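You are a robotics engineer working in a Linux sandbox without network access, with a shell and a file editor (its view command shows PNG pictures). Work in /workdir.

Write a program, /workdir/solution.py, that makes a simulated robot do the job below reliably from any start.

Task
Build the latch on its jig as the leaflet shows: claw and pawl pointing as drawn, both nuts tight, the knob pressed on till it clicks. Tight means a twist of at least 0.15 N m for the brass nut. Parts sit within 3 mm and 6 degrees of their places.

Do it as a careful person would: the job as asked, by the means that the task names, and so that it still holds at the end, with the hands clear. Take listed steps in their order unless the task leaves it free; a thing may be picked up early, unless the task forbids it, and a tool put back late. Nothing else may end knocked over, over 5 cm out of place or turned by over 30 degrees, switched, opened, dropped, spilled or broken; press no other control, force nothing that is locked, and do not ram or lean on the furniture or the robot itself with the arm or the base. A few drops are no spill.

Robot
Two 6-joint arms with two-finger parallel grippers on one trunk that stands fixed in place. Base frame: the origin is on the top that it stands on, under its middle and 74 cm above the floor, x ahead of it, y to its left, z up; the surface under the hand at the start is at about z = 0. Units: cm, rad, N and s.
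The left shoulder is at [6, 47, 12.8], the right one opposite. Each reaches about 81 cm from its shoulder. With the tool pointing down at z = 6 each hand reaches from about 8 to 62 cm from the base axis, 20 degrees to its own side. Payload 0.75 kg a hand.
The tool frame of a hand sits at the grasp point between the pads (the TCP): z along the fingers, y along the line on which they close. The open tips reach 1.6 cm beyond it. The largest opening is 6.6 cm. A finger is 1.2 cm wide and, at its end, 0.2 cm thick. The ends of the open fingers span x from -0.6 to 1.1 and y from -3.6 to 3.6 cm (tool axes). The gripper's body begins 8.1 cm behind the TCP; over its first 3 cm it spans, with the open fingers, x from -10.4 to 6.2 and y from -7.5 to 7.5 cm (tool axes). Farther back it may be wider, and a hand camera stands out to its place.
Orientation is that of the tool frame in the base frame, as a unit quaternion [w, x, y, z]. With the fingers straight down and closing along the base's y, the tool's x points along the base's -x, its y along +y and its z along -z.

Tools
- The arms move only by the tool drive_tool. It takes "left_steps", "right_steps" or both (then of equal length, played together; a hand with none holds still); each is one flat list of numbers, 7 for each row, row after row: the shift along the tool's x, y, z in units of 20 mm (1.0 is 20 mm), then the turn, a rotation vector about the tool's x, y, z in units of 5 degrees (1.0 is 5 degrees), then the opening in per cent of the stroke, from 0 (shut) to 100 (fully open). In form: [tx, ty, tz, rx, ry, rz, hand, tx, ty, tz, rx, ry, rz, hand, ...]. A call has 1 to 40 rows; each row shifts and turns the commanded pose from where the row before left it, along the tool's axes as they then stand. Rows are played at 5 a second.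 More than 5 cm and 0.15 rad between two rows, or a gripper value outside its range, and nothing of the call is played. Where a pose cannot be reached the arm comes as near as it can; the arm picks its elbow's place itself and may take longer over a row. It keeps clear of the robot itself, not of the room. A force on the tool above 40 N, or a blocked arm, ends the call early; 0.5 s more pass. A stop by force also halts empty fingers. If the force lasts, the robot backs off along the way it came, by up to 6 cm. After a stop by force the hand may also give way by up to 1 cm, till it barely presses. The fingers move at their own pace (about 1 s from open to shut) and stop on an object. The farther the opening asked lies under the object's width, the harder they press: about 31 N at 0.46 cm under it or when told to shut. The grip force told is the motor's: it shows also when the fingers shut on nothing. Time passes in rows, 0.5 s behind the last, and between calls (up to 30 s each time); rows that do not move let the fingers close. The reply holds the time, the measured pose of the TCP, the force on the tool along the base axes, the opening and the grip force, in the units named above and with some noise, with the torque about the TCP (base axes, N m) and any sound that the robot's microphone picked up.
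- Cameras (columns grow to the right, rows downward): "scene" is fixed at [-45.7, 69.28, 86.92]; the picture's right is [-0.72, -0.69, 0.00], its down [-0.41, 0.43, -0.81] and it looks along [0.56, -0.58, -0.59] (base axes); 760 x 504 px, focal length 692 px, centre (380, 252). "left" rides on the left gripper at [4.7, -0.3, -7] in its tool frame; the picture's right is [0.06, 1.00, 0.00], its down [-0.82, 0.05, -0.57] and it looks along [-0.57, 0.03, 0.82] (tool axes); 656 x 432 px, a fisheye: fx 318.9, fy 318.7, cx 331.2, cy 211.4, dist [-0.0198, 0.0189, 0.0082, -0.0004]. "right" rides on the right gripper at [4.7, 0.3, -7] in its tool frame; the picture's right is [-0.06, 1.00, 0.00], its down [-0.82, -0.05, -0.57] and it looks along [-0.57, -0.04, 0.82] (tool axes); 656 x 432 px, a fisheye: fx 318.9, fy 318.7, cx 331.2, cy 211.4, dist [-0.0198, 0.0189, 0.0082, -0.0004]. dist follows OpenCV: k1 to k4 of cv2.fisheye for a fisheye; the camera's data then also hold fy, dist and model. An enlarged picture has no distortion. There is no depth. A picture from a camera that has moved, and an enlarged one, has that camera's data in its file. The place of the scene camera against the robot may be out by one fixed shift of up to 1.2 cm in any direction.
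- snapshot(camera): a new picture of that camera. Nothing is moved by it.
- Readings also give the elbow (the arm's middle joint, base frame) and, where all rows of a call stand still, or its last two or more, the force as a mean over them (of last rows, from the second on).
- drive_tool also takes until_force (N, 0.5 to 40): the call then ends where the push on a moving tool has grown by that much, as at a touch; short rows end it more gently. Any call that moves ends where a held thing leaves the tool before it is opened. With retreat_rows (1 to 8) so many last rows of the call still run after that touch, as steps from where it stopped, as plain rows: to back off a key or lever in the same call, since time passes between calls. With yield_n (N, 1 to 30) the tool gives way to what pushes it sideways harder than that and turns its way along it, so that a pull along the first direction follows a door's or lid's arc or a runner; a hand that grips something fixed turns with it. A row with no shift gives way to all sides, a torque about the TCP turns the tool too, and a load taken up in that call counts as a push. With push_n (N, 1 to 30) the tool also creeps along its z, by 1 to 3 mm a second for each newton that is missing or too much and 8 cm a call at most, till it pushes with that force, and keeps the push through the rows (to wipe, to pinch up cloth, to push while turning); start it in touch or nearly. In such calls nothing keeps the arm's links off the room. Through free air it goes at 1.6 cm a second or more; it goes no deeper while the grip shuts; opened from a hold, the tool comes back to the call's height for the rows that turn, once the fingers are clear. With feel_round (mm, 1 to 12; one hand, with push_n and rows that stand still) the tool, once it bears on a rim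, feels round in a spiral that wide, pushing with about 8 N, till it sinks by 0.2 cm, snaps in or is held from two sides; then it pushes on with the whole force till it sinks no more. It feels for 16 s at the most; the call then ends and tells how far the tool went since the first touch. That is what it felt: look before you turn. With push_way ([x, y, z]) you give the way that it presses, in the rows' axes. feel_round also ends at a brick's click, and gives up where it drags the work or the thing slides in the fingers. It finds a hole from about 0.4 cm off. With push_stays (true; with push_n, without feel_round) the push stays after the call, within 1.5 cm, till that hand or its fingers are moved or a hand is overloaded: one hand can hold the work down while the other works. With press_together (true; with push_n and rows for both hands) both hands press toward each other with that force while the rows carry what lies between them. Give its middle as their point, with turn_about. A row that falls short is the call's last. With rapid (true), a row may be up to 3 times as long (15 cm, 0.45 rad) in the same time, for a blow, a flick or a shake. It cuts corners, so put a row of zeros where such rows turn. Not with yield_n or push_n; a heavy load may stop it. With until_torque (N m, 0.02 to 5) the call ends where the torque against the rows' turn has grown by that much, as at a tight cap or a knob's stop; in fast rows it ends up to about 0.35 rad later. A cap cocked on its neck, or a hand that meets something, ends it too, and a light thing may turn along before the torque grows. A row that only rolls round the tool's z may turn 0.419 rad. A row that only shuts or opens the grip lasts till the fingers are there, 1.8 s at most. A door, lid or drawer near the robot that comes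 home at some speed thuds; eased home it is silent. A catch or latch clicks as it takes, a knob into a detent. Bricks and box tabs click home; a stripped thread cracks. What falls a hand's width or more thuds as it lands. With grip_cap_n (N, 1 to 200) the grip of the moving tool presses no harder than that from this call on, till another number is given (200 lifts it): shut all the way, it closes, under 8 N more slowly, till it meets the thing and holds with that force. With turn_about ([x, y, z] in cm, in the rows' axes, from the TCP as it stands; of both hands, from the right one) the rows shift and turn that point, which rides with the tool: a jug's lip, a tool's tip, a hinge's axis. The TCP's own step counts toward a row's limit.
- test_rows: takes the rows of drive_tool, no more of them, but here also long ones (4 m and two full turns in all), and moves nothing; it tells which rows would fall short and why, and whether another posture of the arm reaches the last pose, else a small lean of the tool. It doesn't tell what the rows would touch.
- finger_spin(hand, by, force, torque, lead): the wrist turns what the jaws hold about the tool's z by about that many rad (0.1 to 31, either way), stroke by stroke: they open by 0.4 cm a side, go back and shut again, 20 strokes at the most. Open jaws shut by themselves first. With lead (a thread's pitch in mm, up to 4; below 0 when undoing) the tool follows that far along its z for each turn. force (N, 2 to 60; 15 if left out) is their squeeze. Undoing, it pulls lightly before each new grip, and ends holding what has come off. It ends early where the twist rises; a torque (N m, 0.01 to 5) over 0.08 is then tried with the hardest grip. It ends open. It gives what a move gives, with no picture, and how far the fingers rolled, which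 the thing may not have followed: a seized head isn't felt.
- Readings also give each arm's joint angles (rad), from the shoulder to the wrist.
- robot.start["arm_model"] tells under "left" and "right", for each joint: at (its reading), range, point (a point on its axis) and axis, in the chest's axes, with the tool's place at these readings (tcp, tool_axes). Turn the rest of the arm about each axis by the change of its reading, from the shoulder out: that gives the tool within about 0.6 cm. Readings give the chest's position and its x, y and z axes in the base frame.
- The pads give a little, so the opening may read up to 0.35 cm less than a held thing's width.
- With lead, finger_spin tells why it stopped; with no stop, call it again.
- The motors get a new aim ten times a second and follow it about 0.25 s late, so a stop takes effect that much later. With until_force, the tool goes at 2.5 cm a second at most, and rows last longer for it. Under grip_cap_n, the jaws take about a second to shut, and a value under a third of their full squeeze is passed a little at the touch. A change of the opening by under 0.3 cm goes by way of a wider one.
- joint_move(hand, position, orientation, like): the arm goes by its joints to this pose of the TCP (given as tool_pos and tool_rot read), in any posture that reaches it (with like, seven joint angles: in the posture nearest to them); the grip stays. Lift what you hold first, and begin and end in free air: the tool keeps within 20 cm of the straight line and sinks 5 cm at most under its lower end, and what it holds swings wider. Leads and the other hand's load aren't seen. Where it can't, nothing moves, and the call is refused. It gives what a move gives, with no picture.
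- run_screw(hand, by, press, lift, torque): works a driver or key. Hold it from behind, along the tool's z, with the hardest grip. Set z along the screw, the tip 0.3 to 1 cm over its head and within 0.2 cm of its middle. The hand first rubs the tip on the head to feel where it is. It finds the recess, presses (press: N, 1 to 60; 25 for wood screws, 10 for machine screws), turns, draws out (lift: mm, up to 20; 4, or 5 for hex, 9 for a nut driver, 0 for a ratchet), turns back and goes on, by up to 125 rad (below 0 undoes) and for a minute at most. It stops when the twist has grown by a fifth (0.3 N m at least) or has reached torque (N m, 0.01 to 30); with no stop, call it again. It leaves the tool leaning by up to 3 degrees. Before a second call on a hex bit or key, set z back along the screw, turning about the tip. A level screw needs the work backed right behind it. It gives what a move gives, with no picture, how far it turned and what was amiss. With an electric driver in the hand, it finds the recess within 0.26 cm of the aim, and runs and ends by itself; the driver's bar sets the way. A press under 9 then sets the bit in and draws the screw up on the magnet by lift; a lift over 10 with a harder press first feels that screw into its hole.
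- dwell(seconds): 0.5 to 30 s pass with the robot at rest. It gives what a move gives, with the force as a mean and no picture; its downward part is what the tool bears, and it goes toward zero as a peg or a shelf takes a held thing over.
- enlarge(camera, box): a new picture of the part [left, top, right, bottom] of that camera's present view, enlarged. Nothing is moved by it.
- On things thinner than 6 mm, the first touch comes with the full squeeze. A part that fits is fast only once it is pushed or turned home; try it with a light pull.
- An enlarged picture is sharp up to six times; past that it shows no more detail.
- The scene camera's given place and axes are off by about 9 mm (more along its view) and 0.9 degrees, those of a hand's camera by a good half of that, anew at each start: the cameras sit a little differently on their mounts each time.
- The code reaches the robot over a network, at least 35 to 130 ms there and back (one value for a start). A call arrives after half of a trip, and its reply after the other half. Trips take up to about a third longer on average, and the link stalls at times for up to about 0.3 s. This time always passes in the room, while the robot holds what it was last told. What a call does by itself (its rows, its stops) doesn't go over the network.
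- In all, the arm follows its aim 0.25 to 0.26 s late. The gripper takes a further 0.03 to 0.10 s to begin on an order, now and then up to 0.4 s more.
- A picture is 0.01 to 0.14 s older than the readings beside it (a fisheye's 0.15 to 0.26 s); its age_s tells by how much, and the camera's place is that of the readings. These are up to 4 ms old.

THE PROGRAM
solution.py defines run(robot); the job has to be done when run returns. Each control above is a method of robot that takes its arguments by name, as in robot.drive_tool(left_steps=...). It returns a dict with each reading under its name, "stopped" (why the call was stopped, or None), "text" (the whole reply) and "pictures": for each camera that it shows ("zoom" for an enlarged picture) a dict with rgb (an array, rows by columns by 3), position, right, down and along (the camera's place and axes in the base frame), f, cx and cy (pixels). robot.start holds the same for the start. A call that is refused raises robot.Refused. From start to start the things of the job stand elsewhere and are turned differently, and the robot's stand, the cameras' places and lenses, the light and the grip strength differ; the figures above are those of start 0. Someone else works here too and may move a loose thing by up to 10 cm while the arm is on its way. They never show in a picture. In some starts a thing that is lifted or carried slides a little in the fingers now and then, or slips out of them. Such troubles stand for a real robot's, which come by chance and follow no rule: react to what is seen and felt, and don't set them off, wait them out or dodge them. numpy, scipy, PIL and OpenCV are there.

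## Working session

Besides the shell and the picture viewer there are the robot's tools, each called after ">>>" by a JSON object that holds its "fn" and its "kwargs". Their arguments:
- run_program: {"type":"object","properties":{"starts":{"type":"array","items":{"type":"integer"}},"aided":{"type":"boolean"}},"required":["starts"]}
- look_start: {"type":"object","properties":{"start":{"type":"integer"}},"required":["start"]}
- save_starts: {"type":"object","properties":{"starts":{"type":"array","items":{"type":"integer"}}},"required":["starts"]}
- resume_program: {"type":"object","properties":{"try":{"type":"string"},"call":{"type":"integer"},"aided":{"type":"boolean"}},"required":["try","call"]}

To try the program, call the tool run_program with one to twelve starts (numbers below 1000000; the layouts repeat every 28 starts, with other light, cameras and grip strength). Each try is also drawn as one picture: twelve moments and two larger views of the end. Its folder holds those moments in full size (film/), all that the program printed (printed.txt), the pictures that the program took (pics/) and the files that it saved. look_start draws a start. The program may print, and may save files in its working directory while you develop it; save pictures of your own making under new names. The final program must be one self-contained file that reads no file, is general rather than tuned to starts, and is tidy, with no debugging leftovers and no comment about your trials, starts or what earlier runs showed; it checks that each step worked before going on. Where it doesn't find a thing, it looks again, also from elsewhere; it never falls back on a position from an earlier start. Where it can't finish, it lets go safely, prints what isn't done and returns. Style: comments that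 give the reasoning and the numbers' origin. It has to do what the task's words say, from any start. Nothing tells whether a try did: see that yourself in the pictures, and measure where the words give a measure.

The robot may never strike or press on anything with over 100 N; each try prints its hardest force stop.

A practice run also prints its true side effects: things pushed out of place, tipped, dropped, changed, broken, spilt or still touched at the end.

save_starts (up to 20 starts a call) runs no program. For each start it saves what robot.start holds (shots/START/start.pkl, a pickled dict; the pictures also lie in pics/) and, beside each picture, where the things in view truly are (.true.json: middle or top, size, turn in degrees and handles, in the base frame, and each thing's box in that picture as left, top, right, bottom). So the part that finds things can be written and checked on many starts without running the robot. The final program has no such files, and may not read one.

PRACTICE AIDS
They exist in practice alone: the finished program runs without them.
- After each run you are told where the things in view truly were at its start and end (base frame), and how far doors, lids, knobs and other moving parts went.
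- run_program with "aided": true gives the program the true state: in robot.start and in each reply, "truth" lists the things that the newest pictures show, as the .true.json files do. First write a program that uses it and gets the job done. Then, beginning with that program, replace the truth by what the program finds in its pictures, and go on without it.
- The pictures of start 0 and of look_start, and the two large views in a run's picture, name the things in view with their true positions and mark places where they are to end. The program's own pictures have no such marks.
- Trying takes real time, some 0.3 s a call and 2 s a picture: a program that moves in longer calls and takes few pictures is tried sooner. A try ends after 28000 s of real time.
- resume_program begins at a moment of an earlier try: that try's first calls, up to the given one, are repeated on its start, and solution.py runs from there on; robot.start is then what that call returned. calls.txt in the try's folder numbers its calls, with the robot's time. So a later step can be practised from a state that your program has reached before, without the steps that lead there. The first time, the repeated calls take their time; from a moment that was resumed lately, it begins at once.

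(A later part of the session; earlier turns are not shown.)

>>> {"fn": "run_program", "kwargs": {"starts": [324,325,326,327,328,329,330,331,332,333,334,335]}}

```text
start 324: the program ran to its end; ended at 1092 s after 732 calls; force stops 0; side effects: none; picture: runs/055_start324/film.png
truly, at the start (base frame, cm): latch bracket middle [31.2, 17.0, 1.1], turned 103.0 degrees; pivot bolt middle [41.6, -2.6, 1.8], turned 74.0 degrees; pivot bolt middle [17.3, -8.9, 1.8], turned 110.0 degrees; forked claw middle [21.2, -27.5, 0.4], turned 119.0 degrees; latch pawl middle [35.4, -10.9, 1.0], turned 45.0 degrees; cover strap middle [45.7, -25.0, 1.4], turned -87.0 degrees; brass nut middle [33.3, -18.3, 0.8], turned -80.0 degrees; brass nut middle [40.2, -31.6, 0.8], turned -48.0 degrees; release knob middle [21.1, -2.7, 1.3], turned -23.0 degrees; strap rest middle [45.7, -25.0, 0.6], turned -87.0 degrees; leaflet middle [56.7, 2.6, 13.3], turned -88.0 degrees; bracket rest middle [38.3, 20.7, 0.6], turned -78.0 degrees
truly, at the end (base frame, cm): latch bracket middle [33.4, 3.1, 4.1], turned -89.0 degrees; pivot bolt middle [33.3, -0.7, 4.0], turned 85.0 degrees; pivot bolt middle [32.6, 6.1, 4.0], turned 26.0 degrees; forked claw middle [31.6, -0.5, 3.7], turned -92.0 degrees; latch pawl middle [33.9, 5.2, 4.3], turned -88.0 degrees; cover strap middle [32.9, 2.7, 4.3], turned 96.0 degrees; brass nut middle [32.6, 6.1, 5.3], turned -72.0 degrees; brass nut middle [33.3, -0.7, 5.3], turned -90.0 degrees; release knob middle [35.3, 8.0, 5.4], turned 51.0 degrees; strap rest middle [45.7, -25.0, 0.6], turned -87.0 degrees; bracket rest middle [38.4, 20.7, 0.6], turned -79.0 degrees

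start 325: the program ran to its end; ended at 1599 s after 1038 calls; force stops 0; side effects: none; picture: runs/055_start325/film.png
truly, at the start (base frame, cm): latch bracket middle [15.9, 25.5, 1.1], turned 113.0 degrees; pivot bolt middle [11.0, -6.7, 1.8], turned -78.0 degrees; pivot bolt middle [17.1, -8.9, 1.8], turned 75.0 degrees; forked claw middle [31.7, 17.8, 0.4], turned 145.0 degrees; latch pawl middle [5.8, -22.9, 1.0], turned -91.0 degrees; cover strap middle [28.9, -14.3, 1.4], turned -78.0 degrees; brass nut middle [37.3, -29.9, 0.8], turned -176.0 degrees; brass nut middle [22.1, 6.4, 0.8], turned 159.0 degrees; release knob middle [25.9, 13.6, 1.3], turned -3.0 degrees; strap rest middle [28.9, -14.3, 0.6], turned -78.0 degrees; leaflet middle [57.4, 1.5, 13.3], turned -89.0 degrees; bracket rest middle [33.0, 30.0, 0.6], turned -90.0 degrees
truly, at the end (base frame, cm): latch bracket middle [33.5, 3.1, 4.1], turned -91.0 degrees; pivot bolt middle [33.3, -0.7, 4.0], turned -90.0 degrees; pivot bolt middle [32.6, 6.1, 4.0], turned -155.0 degrees; forked claw middle [31.5, -0.5, 3.7], turned -92.0 degrees; latch pawl middle [33.8, 5.0, 4.3], turned -95.0 degrees; cover strap middle [32.9, 2.7, 4.3], turned 95.0 degrees; brass nut middle [37.3, -29.9, 0.8], turned -176.0 degrees; brass nut middle [32.6, 6.1, 5.3], turned 94.0 degrees; release knob middle [25.9, 13.6, 1.3], turned -3.0 degrees; bracket rest middle [33.0, 30.0, 0.6], turned -90.0 degrees; strap rest middle [28.9, -14.4, 0.6], turned -78.0 degrees
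Beginning the step again: the bracket does not sit right.
Not done: the pawl does not stay as drawn. Not fitted: right nut, knob.

start 326: the program ran to its end; ended at 1021 s after 619 calls; force stops 0; side effects: none; picture: runs/055_start326/film.png
truly, at the start (base frame, cm): latch bracket middle [17.6, 18.7, 1.1], turned -178.0 degrees; pivot bolt middle [22.1, 3.6, 1.8], turned 150.0 degrees; pivot bolt middle [43.6, 12.8, 1.8], turned 171.0 degrees; forked claw middle [50.2, -35.1, 0.4], turned 82.0 degrees; latch pawl middle [11.7, -14.6, 1.0], turned 13.0 degrees; cover strap middle [40.5, -17.1, 1.4], turned -52.0 degrees; brass nut middle [42.9, 1.0, 0.8], turned 57.0 degrees; brass nut middle [20.1, -22.3, 0.8], turned -99.0 degrees; release knob middle [25.5, -17.8, 1.3], turned 129.0 degrees; bracket rest middle [33.0, 25.0, 0.6], turned -90.0 degrees; strap rest middle [40.5, -17.1, 0.6], turned -52.0 degrees; leaflet middle [57.4, -2.0, 13.3], turned -90.0 degrees
truly, at the end (base frame, cm): latch bracket middle [33.5, -1.9, 4.1], turned -90.0 degrees; pivot bolt middle [32.6, 1.1, 4.0], turned -34.0 degrees; pivot bolt middle [33.3, -5.7, 4.0], turned 145.0 degrees; forked claw middle [31.6, -5.5, 3.7], turned -92.0 degrees; latch pawl middle [33.9, 0.1, 4.3], turned -89.0 degrees; cover strap middle [32.9, -2.3, 4.3], turned -84.0 degrees; brass nut middle [33.3, -5.7, 5.3], turned -104.0 degrees; brass nut middle [32.6, 1.1, 5.3], turned 68.0 degrees; release knob middle [35.4, 2.9, 5.4], turned -125.0 degrees; bracket rest middle [33.0, 25.0, 0.6], turned -90.0 degrees; strap rest middle [40.4, -17.2, 0.6], turned -52.0 degrees
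Beginning the step again: the fingers did not close well on the bolt.

start 327: the program ran to its end; ended at 1031 s after 671 calls; force stops 0; side effects: none; picture: runs/055_start327/film.png
truly, at the start (base frame, cm): latch bracket middle [23.9, 24.5, 1.6], turned -4.0 degrees; pivot bolt middle [41.9, -11.0, 1.8], turned -107.0 degrees; pivot bolt middle [13.8, 2.1, 1.8], turned 82.0 degrees; forked claw middle [20.9, 3.3, 0.4], turned 177.0 degrees; latch pawl middle [22.9, -10.0, 1.0], turned 81.0 degrees; cover strap middle [37.6, -27.5, 1.4], turned -72.0 degrees; brass nut middle [41.9, -20.2, 0.8], turned 164.0 degrees; brass nut middle [24.8, 9.2, 0.8], turned 150.0 degrees; release knob middle [19.0, -29.0, 1.3], turned -105.0 degrees; bracket rest middle [33.2, 21.1, 0.6], turned -117.0 degrees; leaflet middle [56.6, 6.2, 13.3], turned -92.0 degrees; strap rest middle [37.6, -27.5, 0.6], turned -72.0 degrees
truly, at the end (base frame, cm): latch bracket middle [33.4, 3.0, 4.1], turned -89.0 degrees; pivot bolt middle [33.3, -0.7, 4.0], turned -95.0 degrees; pivot bolt middle [32.6, 6.1, 4.0], turned 146.0 degrees; forked claw middle [31.6, -0.6, 3.7], turned -89.0 degrees; latch pawl middle [33.9, 5.1, 4.3], turned -90.0 degrees; cover strap middle [33.0, 2.7, 4.3], turned 96.0 degrees; brass nut middle [33.3, -0.7, 5.3], turned -165.0 degrees; brass nut middle [32.6, 6.1, 5.3], turned -156.0 degrees; release knob middle [35.4, 7.9, 5.4], turned -178.0 degrees; strap rest middle [37.6, -27.5, 0.6], turned -72.0 degrees; bracket rest middle [33.2, 21.1, 0.6], turned -116.0 degrees

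start 328: the program ran to its end; ended at 1029 s after 777 calls; force stops 0; side effects: none; picture: runs/055_start328/film.png
truly, at the start (base frame, cm): latch bracket middle [16.9, -1.6, 1.8], turned -23.0 degrees; pivot bolt middle [28.9, -24.8, 1.8], turned 164.0 degrees; pivot bolt middle [34.7, 1.9, 1.8], turned -73.0 degrees; forked claw middle [36.3, -13.2, 0.4], turned 132.0 degrees; latch pawl middle [46.7, -42.1, 1.0], turned -134.0 degrees; cover strap middle [33.8, -32.2, 1.4], turned -95.0 degrees; brass nut middle [17.6, -31.8, 0.8], turned 31.0 degrees; brass nut middle [17.1, -17.8, 0.8], turned -101.0 degrees; release knob middle [5.5, -15.4, 1.3], turned 89.0 degrees; strap rest middle [33.8, -32.2, 0.6], turned -95.0 degrees; leaflet middle [51.2, -11.6, 13.3], turned -89.0 degrees
truly, at the end (base frame, cm): latch bracket middle [28.5, -11.9, 4.1], turned -90.0 degrees; pivot bolt middle [27.6, -8.9, 4.0], turned 146.0 degrees; pivot bolt middle [28.3, -15.7, 4.0], turned -34.0 degrees; forked claw middle [26.6, -15.5, 3.7], turned -90.0 degrees; latch pawl middle [28.9, -9.9, 4.3], turned -90.0 degrees; cover strap middle [27.9, -12.3, 4.3], turned 96.0 degrees; brass nut middle [27.6, -8.9, 5.3], turned -163.0 degrees; brass nut middle [28.3, -15.7, 5.3], turned -59.0 degrees; release knob middle [30.4, -7.1, 5.4], turned -15.0 degrees; strap rest middle [33.8, -32.2, 0.6], turned -95.0 degrees; leaflet middle [51.2, -11.6, 13.3], turned -89.0 degrees

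start 329: the program ran to its end; ended at 1092 s after 720 calls; force stops 0; side effects: none; picture: runs/055_start329/film.png
truly, at the start (base frame, cm): latch bracket middle [31.0, 11.3, 1.7], turned -112.0 degrees; pivot bolt middle [48.5, 15.7, 1.8], turned 159.0 degrees; pivot bolt middle [11.7, 0.7, 1.8], turned 119.0 degrees; forked claw middle [36.6, -26.2, 0.4], turned 96.0 degrees; latch pawl middle [19.7, -31.1, 1.0], turned -142.0 degrees; cover strap middle [38.4, -39.6, 1.4], turned -73.0 degrees; brass nut middle [11.5, -13.4, 0.8], turned -66.0 degrees; brass nut middle [27.2, -38.9, 0.8], turned 144.0 degrees; release knob middle [32.2, -36.6, 1.3], turned -33.0 degrees; strap rest middle [38.4, -39.6, 0.6], turned -73.0 degrees; leaflet middle [53.3, -13.9, 13.3], turned -92.0 degrees
truly, at the end (base frame, cm): latch bracket middle [33.4, -11.9, 4.1], turned -90.0 degrees; pivot bolt middle [33.3, -15.7, 4.0], turned 145.0 degrees; pivot bolt middle [32.6, -8.9, 4.0], turned -153.0 degrees; forked claw middle [31.5, -15.6, 3.7], turned -89.0 degrees; latch pawl middle [33.9, -9.9, 4.3], turned -89.0 degrees; cover strap middle [32.9, -12.3, 4.3], turned -84.0 degrees; brass nut middle [32.6, -8.9, 5.3], turned -25.0 degrees; brass nut middle [33.3, -15.7, 5.3], turned 114.0 degrees; release knob middle [35.4, -7.1, 5.4], turned -123.0 degrees; strap rest middle [38.4, -39.6, 0.6], turned -73.0 degrees; leaflet middle [53.3, -13.9, 13.3], turned -92.0 degrees

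start 330: the program ran to its end; ended at 1059 s after 734 calls; force stops 0; side effects: none; picture: runs/055_start330/film.png
truly, at the start (base frame, cm): latch bracket middle [36.6, 23.8, 1.7], turned 35.0 degrees; pivot bolt middle [24.0, 15.1, 1.8], turned -162.0 degrees; pivot bolt middle [45.9, 10.8, 1.8], turned -172.0 degrees; forked claw middle [50.1, -21.6, 0.4], turned -9.0 degrees; latch pawl middle [36.7, -9.9, 1.0], turned -77.0 degrees; cover strap middle [34.4, -23.9, 1.4], turned -62.0 degrees; brass nut middle [22.6, 3.4, 0.8], turned -53.0 degrees; brass nut middle [13.2, -7.4, 0.8], turned -112.0 degrees; release knob middle [49.2, -27.5, 1.3], turned -94.0 degrees; strap rest middle [34.4, -23.9, 0.6], turned -62.0 degrees; bracket rest middle [40.1, 30.1, 0.6], turned -115.0 degrees; leaflet middle [60.3, 5.2, 13.3], turned -86.0 degrees
truly, at the end (base frame, cm): latch bracket middle [38.4, 8.0, 4.1], turned -90.0 degrees; pivot bolt middle [37.6, 11.1, 4.0], turned 146.0 degrees; pivot bolt middle [38.3, 4.3, 4.0], turned -154.0 degrees; forked claw middle [36.5, 4.5, 3.7], turned -91.0 degrees; latch pawl middle [38.9, 10.1, 4.3], turned -91.0 degrees; cover strap middle [38.0, 7.7, 4.3], turned 96.0 degrees; brass nut middle [37.6, 11.1, 5.3], turned -15.0 degrees; brass nut middle [38.3, 4.3, 5.3], turned -112.0 degrees; release knob middle [40.4, 12.8, 5.4], turned -172.0 degrees; bracket rest middle [40.1, 30.1, 0.6], turned -115.0 degrees; strap rest middle [34.4, -23.9, 0.6], turned -62.0 degrees
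Beginning the step again: the bolt is not where it was.
Beginning the step again: the strap has slipped out of the fingers.
Beginning the step again: the strap has slipped out of the fingers.

start 331: the program ran to its end; ended at 980 s after 596 calls; force stops 0; side effects: none; picture: runs/055_start331/film.png
truly, at the start (base frame, cm): latch bracket middle [28.2, 25.9, 2.1], turned -133.0 degrees; pivot bolt middle [21.6, -16.0, 1.8], turned -20.0 degrees; pivot bolt middle [24.9, 6.3, 1.8], turned 50.0 degrees; forked claw middle [39.3, -21.4, 0.4], turned -140.0 degrees; latch pawl middle [28.3, -19.9, 1.0], turned 110.0 degrees; cover strap middle [37.5, -37.3, 1.4], turned -115.0 degrees; brass nut middle [31.7, 7.5, 0.8], turned 142.0 degrees; brass nut middle [27.7, -10.5, 0.8], turned 124.0 degrees; release knob middle [15.4, -22.5, 1.3], turned 10.0 degrees; bracket rest middle [27.2, 22.3, 0.6], turned -117.0 degrees; strap rest middle [37.5, -37.3, 0.6], turned -115.0 degrees; leaflet middle [56.9, -7.2, 13.3], turned -91.0 degrees
truly, at the end (base frame, cm): latch bracket middle [38.4, -6.9, 4.1], turned -90.0 degrees; pivot bolt middle [37.6, -3.9, 4.0], turned 26.0 degrees; pivot bolt middle [38.3, -10.7, 4.0], turned 85.0 degrees; forked claw middle [36.6, -10.5, 3.7], turned -91.0 degrees; latch pawl middle [38.9, -4.9, 4.3], turned -89.0 degrees; cover strap middle [37.9, -7.3, 4.3], turned -84.0 degrees; brass nut middle [38.3, -10.7, 5.3], turned -8.0 degrees; brass nut middle [37.6, -3.9, 5.3], turned 7.0 degrees; release knob middle [40.3, -2.0, 5.4], turned -110.0 degrees; strap rest middle [37.4, -37.3, 0.6], turned -115.0 degrees; bracket rest middle [27.1, 22.3, 0.6], turned -117.0 degrees
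Beginning the step again: the nut has slipped out of the fingers.

start 332: the program ran to its end; ended at 1042 s after 623 calls; force stops 0; side effects: none; picture: runs/055_start332/film.png
truly, at the start (base frame, cm): latch bracket middle [39.3, 26.4, 1.1], turned 70.0 degrees; pivot bolt middle [9.8, 6.4, 1.8], turned -52.0 degrees; pivot bolt middle [23.7, 20.0, 1.8], turned 102.0 degrees; forked claw middle [46.5, 8.9, 0.4], turned 108.0 degrees; latch pawl middle [25.1, -22.5, 1.0], turned -146.0 degrees; cover strap middle [38.7, -12.6, 1.4], turned -67.0 degrees; brass nut middle [23.8, -38.7, 0.8], turned 40.0 degrees; brass nut middle [27.3, 2.7, 0.8], turned -137.0 degrees; release knob middle [8.2, -8.9, 1.3], turned 97.0 degrees; strap rest middle [38.7, -12.6, 0.6], turned -67.0 degrees; bracket rest middle [43.5, 18.6, 0.6], turned -72.0 degrees; leaflet middle [61.5, 6.7, 13.3], turned -92.0 degrees
truly, at the end (base frame, cm): latch bracket middle [38.5, 3.0, 4.1], turned -90.0 degrees; pivot bolt middle [37.6, 6.1, 4.0], turned -94.0 degrees; forked claw middle [36.6, -0.6, 3.7], turned -89.0 degrees; latch pawl middle [39.0, 5.2, 4.3], turned -88.0 degrees; cover strap middle [38.0, 2.7, 4.3], turned 96.0 degrees; brass nut middle [38.3, -0.7, 5.3], turned -78.0 degrees; brass nut middle [37.6, 6.1, 5.3], turned 45.0 degrees; release knob middle [40.3, 8.0, 5.4], turned -82.0 degrees; bracket rest middle [43.5, 18.6, 0.6], turned -72.0 degrees; strap rest middle [38.7, -12.6, 0.6], turned -67.0 degrees

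start 333: the program ran to its end; ended at 1196 s after 755 calls; force stops 0; side effects: none; picture: runs/055_start333/film.png
truly, at the start (base frame, cm): latch bracket middle [30.0, 19.3, 2.3], turned 139.0 degrees; pivot bolt middle [29.2, 1.3, 1.8], turned -17.0 degrees; pivot bolt middle [41.1, 7.7, 1.8], turned 64.0 degrees; forked claw middle [42.5, -20.8, 0.4], turned -135.0 degrees; latch pawl middle [18.3, -21.9, 1.0], turned -148.0 degrees; cover strap middle [45.1, -36.4, 1.4], turned -74.0 degrees; brass nut middle [47.6, 3.4, 0.8], turned 153.0 degrees; brass nut middle [39.1, -26.8, 0.8], turned 110.0 degrees; release knob middle [51.1, -31.6, 1.3], turned 156.0 degrees; bracket rest middle [28.1, 16.5, 0.6], turned -83.0 degrees; strap rest middle [45.1, -36.4, 0.6], turned -74.0 degrees; leaflet middle [62.4, -7.0, 13.3], turned -90.0 degrees
truly, at the end (base frame, cm): latch bracket middle [38.4, -6.9, 4.1], turned -89.0 degrees; pivot bolt middle [37.6, -3.9, 4.0], turned -95.0 degrees; pivot bolt middle [38.3, -10.7, 4.0], turned 146.0 degrees; forked claw middle [36.6, -10.6, 3.7], turned -90.0 degrees; latch pawl middle [38.9, -4.9, 4.3], turned -92.0 degrees; cover strap middle [37.9, -7.3, 4.3], turned -84.0 degrees; brass nut middle [38.3, -10.7, 5.3], turned 94.0 degrees; brass nut middle [37.6, -3.9, 5.3], turned -58.0 degrees; release knob middle [40.5, -2.2, 5.4], turned 135.0 degrees; strap rest middle [45.0, -36.4, 0.6], turned -74.0 degrees; bracket rest middle [28.2, 16.5, 0.6], turned -83.0 degrees

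start 334: the program ran to its end; ended at 1210 s after 825 calls; force stops 0; side effects: none; picture: runs/055_start334/film.png
truly, at the start (base frame, cm): latch bracket middle [21.7, 23.3, 1.1], turned 22.0 degrees; pivot bolt middle [38.1, 7.9, 1.8], turned -142.0 degrees; pivot bolt middle [6.3, 18.9, 1.8], turned -36.0 degrees; forked claw middle [26.9, -21.3, 0.4], turned 151.0 degrees; latch pawl middle [24.2, -11.8, 1.0], turned 28.0 degrees; cover strap middle [34.8, -22.0, 1.4], turned -96.0 degrees; brass nut middle [32.9, 19.2, 0.8], turned -44.0 degrees; brass nut middle [8.9, -12.2, 0.8], turned -54.0 degrees; release knob middle [14.3, -8.8, 1.3], turned 23.0 degrees; leaflet middle [51.8, -2.1, 13.3], turned -89.0 degrees; strap rest middle [34.8, -22.0, 0.6], turned -96.0 degrees; bracket rest middle [28.3, 30.4, 0.6], turned -80.0 degrees
truly, at the end (base frame, cm): latch bracket middle [28.5, 3.0, 4.1], turned -91.0 degrees; pivot bolt middle [28.3, -0.7, 4.0], turned -155.0 degrees; pivot bolt middle [27.6, 6.1, 4.0], turned -94.0 degrees; forked claw middle [26.6, -0.6, 3.7], turned -87.0 degrees; latch pawl middle [28.9, 5.2, 4.3], turned -88.0 degrees; cover strap middle [27.9, 2.7, 4.3], turned -84.0 degrees; brass nut middle [27.6, 6.1, 5.3], turned 131.0 degrees; brass nut middle [28.3, -0.7, 5.3], turned -43.0 degrees; release knob middle [30.3, 8.0, 5.4], turned 23.0 degrees; bracket rest middle [28.3, 30.4, 0.6], turned -80.0 degrees; strap rest middle [34.7, -22.0, 0.6], turned -96.0 degrees
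Beginning the step again: the bracket has slipped out of the fingers.
Beginning the step again: the strap has slipped out of the fingers.

start 335: the program ran to its end; ended at 1090 s after 753 calls; force stops 0; side effects: none; picture: runs/055_start335/film.png
truly, at the start (base frame, cm): latch bracket middle [40.2, 9.1, 1.1], turned 158.0 degrees; pivot bolt middle [24.3, -16.3, 1.8], turned -2.0 degrees; pivot bolt middle [32.2, -20.0, 1.8], turned 133.0 degrees; forked claw middle [38.6, -54.3, 0.4], turned -69.0 degrees; latch pawl middle [29.7, -38.0, 1.0], turned -103.0 degrees; cover strap middle [43.1, -31.0, 1.4], turned -83.0 degrees; brass nut middle [22.4, -23.2, 0.8], turned 104.0 degrees; brass nut middle [24.9, -0.1, 0.8], turned 3.0 degrees; release knob middle [45.4, -20.0, 1.3], turned -75.0 degrees; bracket rest middle [38.0, 20.0, 0.6], turned -90.0 degrees; strap rest middle [43.1, -31.0, 0.6], turned -83.0 degrees; leaflet middle [62.7, -9.3, 13.3], turned -90.0 degrees
truly, at the end (base frame, cm): latch bracket middle [38.4, -7.0, 4.1], turned -89.0 degrees; pivot bolt middle [38.3, -10.7, 4.0], turned 27.0 degrees; pivot bolt middle [37.6, -3.9, 4.0], turned 146.0 degrees; forked claw middle [36.6, -10.6, 3.7], turned -90.0 degrees; latch pawl middle [38.9, -4.9, 4.3], turned -90.0 degrees; cover strap middle [37.9, -7.3, 4.3], turned -84.0 degrees; brass nut middle [37.6, -3.9, 5.3], turned 58.0 degrees; brass nut middle [38.3, -10.7, 5.3], turned -133.0 degrees; release knob middle [40.4, -2.1, 5.4], turned 91.0 degrees; strap rest middle [43.0, -31.1, 0.6], turned -83.0 degrees; bracket rest middle [38.0, 20.0, 0.6], turned -90.0 degrees
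Beginning the step again: the left bolt does not go in.
Beginning the step again: the bracket does not sit right.
```

>>> {"fn": "run_program", "kwargs": {"starts": [336,337,338,339]}}

```text
start 336: the program ran to its end; ended at 600 s after 356 calls; force stops 0; side effects: none; picture: runs/056_start336/film.png
truly, at the start (base frame, cm): latch bracket middle [25.8, 19.0, 1.1], turned 108.0 degrees; pivot bolt middle [5.5, -15.6, 1.8], turned -75.0 degrees; pivot bolt middle [22.3, -0.7, 1.8], turned -101.0 degrees; forked claw middle [45.8, -20.4, 0.4], turned 140.0 degrees; latch pawl middle [55.2, -42.1, 1.0], turned 31.0 degrees; cover strap middle [39.3, -32.3, 1.4], turned -122.0 degrees; brass nut middle [30.5, -19.6, 0.8], turned -53.0 degrees; brass nut middle [11.7, -6.0, 0.8], turned 22.0 degrees; release knob middle [30.5, 6.9, 1.3], turned 43.0 degrees; bracket rest middle [38.0, 20.0, 0.6], turned -90.0 degrees; strap rest middle [39.3, -32.3, 0.6], turned -122.0 degrees; leaflet middle [61.7, -8.9, 13.3], turned -90.0 degrees
truly, at the end (base frame, cm): latch bracket middle [38.4, -6.9, 4.1], turned -90.0 degrees; pivot bolt middle [37.6, -3.9, 4.0], turned 90.0 degrees; pivot bolt middle [38.3, -10.7, 4.0], turned 150.0 degrees; forked claw middle [45.8, -20.4, 0.4], turned 140.0 degrees; latch pawl middle [44.0, -31.4, 0.5], turned -60.0 degrees; cover strap middle [39.2, -26.4, 1.4], turned -180.0 degrees; brass nut middle [30.5, -19.6, 0.8], turned -53.0 degrees; brass nut middle [11.7, -6.0, 0.8], turned 22.0 degrees; release knob middle [30.5, 6.9, 1.3], turned 43.0 degrees; strap rest middle [38.9, -25.8, 0.6], turned -177.0 degrees; bracket rest middle [38.0, 20.0, 0.6], turned -90.0 degrees
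Beginning the step again: the bolt is not where it was.
Beginning the step again: the pawl has slipped out of the fingers.
Beginning the step again: the pawl has slipped out of the fingers.
Beginning the step again: the fingers did not close well on the pawl.
Beginning the step again: the fingers did not close well on the pawl.
Beginning the step again: the fingers did not close well on the pawl.
Beginning the step again: the fingers did not close well on the pawl.
Beginning the step again: the pawl needs another grip.
Beginning the step again: the fingers are held back over the pawl.
Beginning the step again: the fingers did not close well on the pawl.
Not done: the fingers did not close well on the pawl. Not fitted: pawl, claw, strap, left nut, right nut, knob.

start 337: the program ran to its end; ended at 986 s after 622 calls; force stops 0; side effects: none; picture: runs/056_start337/film.png
truly, at the start (base frame, cm): latch bracket middle [30.5, 33.9, 1.1], turned -171.0 degrees; pivot bolt middle [41.3, -15.9, 1.8], turned 2.0 degrees; pivot bolt middle [18.9, 1.9, 1.8], turned 74.0 degrees; forked claw middle [45.7, -23.6, 0.4], turned 145.0 degrees; latch pawl middle [29.2, -14.5, 1.0], turned 56.0 degrees; cover strap middle [36.4, -25.1, 1.4], turned -102.0 degrees; brass nut middle [27.7, 11.3, 0.8], turned -60.0 degrees; brass nut middle [20.4, -36.7, 0.8], turned -14.0 degrees; release knob middle [49.2, -30.1, 1.3], turned 106.0 degrees; strap rest middle [36.4, -25.1, 0.6], turned -102.0 degrees; bracket rest middle [35.0, 25.1, 0.6], turned -64.0 degrees; leaflet middle [61.0, -4.9, 13.3], turned -91.0 degrees
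truly, at the end (base frame, cm): latch bracket middle [38.5, -2.0, 4.1], turned -90.0 degrees; pivot bolt middle [38.3, -5.7, 4.0], turned 85.0 degrees; pivot bolt middle [37.6, 1.1, 4.0], turned -93.0 degrees; forked claw middle [36.6, -5.5, 3.7], turned -91.0 degrees; latch pawl middle [38.9, 0.1, 4.3], turned -90.0 degrees; cover strap middle [38.0, -2.3, 4.3], turned -85.0 degrees; brass nut middle [37.6, 1.1, 5.3], turned -149.0 degrees; brass nut middle [38.3, -5.7, 5.3], turned -73.0 degrees; release knob middle [40.4, 2.9, 5.4], turned 61.0 degrees; bracket rest middle [34.8, 25.2, 0.6], turned -65.0 degrees; strap rest middle [36.3, -25.2, 0.6], turned -102.0 degrees

start 338: the program ran to its end; ended at 1110 s after 815 calls; force stops 0; side effects: none; picture: runs/056_start338/film.png
truly, at the start (base frame, cm): latch bracket middle [36.8, 29.7, 1.7], turned -7.0 degrees; pivot bolt middle [20.4, 12.3, 1.8], turned -38.0 degrees; pivot bolt middle [15.1, 15.8, 1.8], turned 108.0 degrees; forked claw middle [25.1, 4.3, 0.4], turned -99.0 degrees; latch pawl middle [29.8, -16.9, 1.0], turned -9.0 degrees; cover strap middle [44.4, -23.2, 1.4], turned -91.0 degrees; brass nut middle [44.9, -4.3, 0.8], turned 179.0 degrees; brass nut middle [37.0, -5.8, 0.8], turned 167.0 degrees; release knob middle [38.3, -11.8, 1.3], turned -146.0 degrees; bracket rest middle [35.2, 21.2, 0.6], turned -73.0 degrees; strap rest middle [44.4, -23.2, 0.6], turned -91.0 degrees; leaflet middle [59.6, 6.8, 13.3], turned -90.0 degrees
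truly, at the end (base frame, cm): latch bracket middle [38.4, 8.0, 4.1], turned -89.0 degrees; pivot bolt middle [37.6, 11.1, 4.0], turned 146.0 degrees; pivot bolt middle [38.3, 4.3, 4.0], turned -154.0 degrees; forked claw middle [36.6, 4.4, 3.7], turned -89.0 degrees; latch pawl middle [39.0, 10.2, 4.3], turned -87.0 degrees; cover strap middle [37.9, 7.7, 4.3], turned -84.0 degrees; brass nut middle [37.6, 11.1, 5.3], turned 87.0 degrees; brass nut middle [38.3, 4.3, 5.3], turned -17.0 degrees; release knob middle [40.3, 13.1, 5.4], turned 154.0 degrees; bracket rest middle [35.2, 21.1, 0.6], turned -74.0 degrees; strap rest middle [44.4, -23.2, 0.6], turned -92.0 degrees
Beginning the step again: the bolt is not where it was.
Beginning the step again: the fingers did not close well on the bolt.
Beginning the step again: the bolt is not where it was.

start 339: the program ran to its end; ended at 911 s after 629 calls; force stops 0; side effects: none; picture: runs/056_start339/film.png
truly, at the start (base frame, cm): latch bracket middle [15.6, 1.8, 1.4], turned -52.0 degrees; pivot bolt middle [20.7, -26.0, 1.8], turned -74.0 degrees; pivot bolt middle [42.1, -22.7, 1.8], turned -16.0 degrees; forked claw middle [16.6, -36.9, 0.4], turned -96.0 degrees; latch pawl middle [27.7, -34.6, 1.0], turned 99.0 degrees; cover strap middle [38.9, -31.7, 1.4], turned -73.0 degrees; brass nut middle [31.9, 9.6, 0.8], turned 32.0 degrees; brass nut middle [47.9, -36.0, 0.8], turned -68.0 degrees; release knob middle [26.9, -26.7, 1.3], turned -166.0 degrees; strap rest middle [38.9, -31.7, 0.6], turned -73.0 degrees
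truly, at the end (base frame, cm): latch bracket middle [33.4, -11.9, 4.1], turned -90.0 degrees; pivot bolt middle [32.6, -8.9, 4.0], turned 146.0 degrees; pivot bolt middle [33.3, -15.7, 4.0], turned -154.0 degrees; forked claw middle [31.6, -15.5, 3.7], turned -90.0 degrees; latch pawl middle [33.9, -9.8, 4.3], turned -88.0 degrees; cover strap middle [33.0, -12.3, 4.3], turned -84.0 degrees; brass nut middle [33.3, -15.7, 5.3], turned -42.0 degrees; brass nut middle [32.6, -8.9, 5.3], turned 105.0 degrees; release knob middle [35.3, -7.0, 5.4], turned -135.0 degrees; strap rest middle [38.9, -31.7, 0.6], turned -73.0 degrees; leaflet middle [57.1, -9.4, 13.3], turned -88.0 degrees
```

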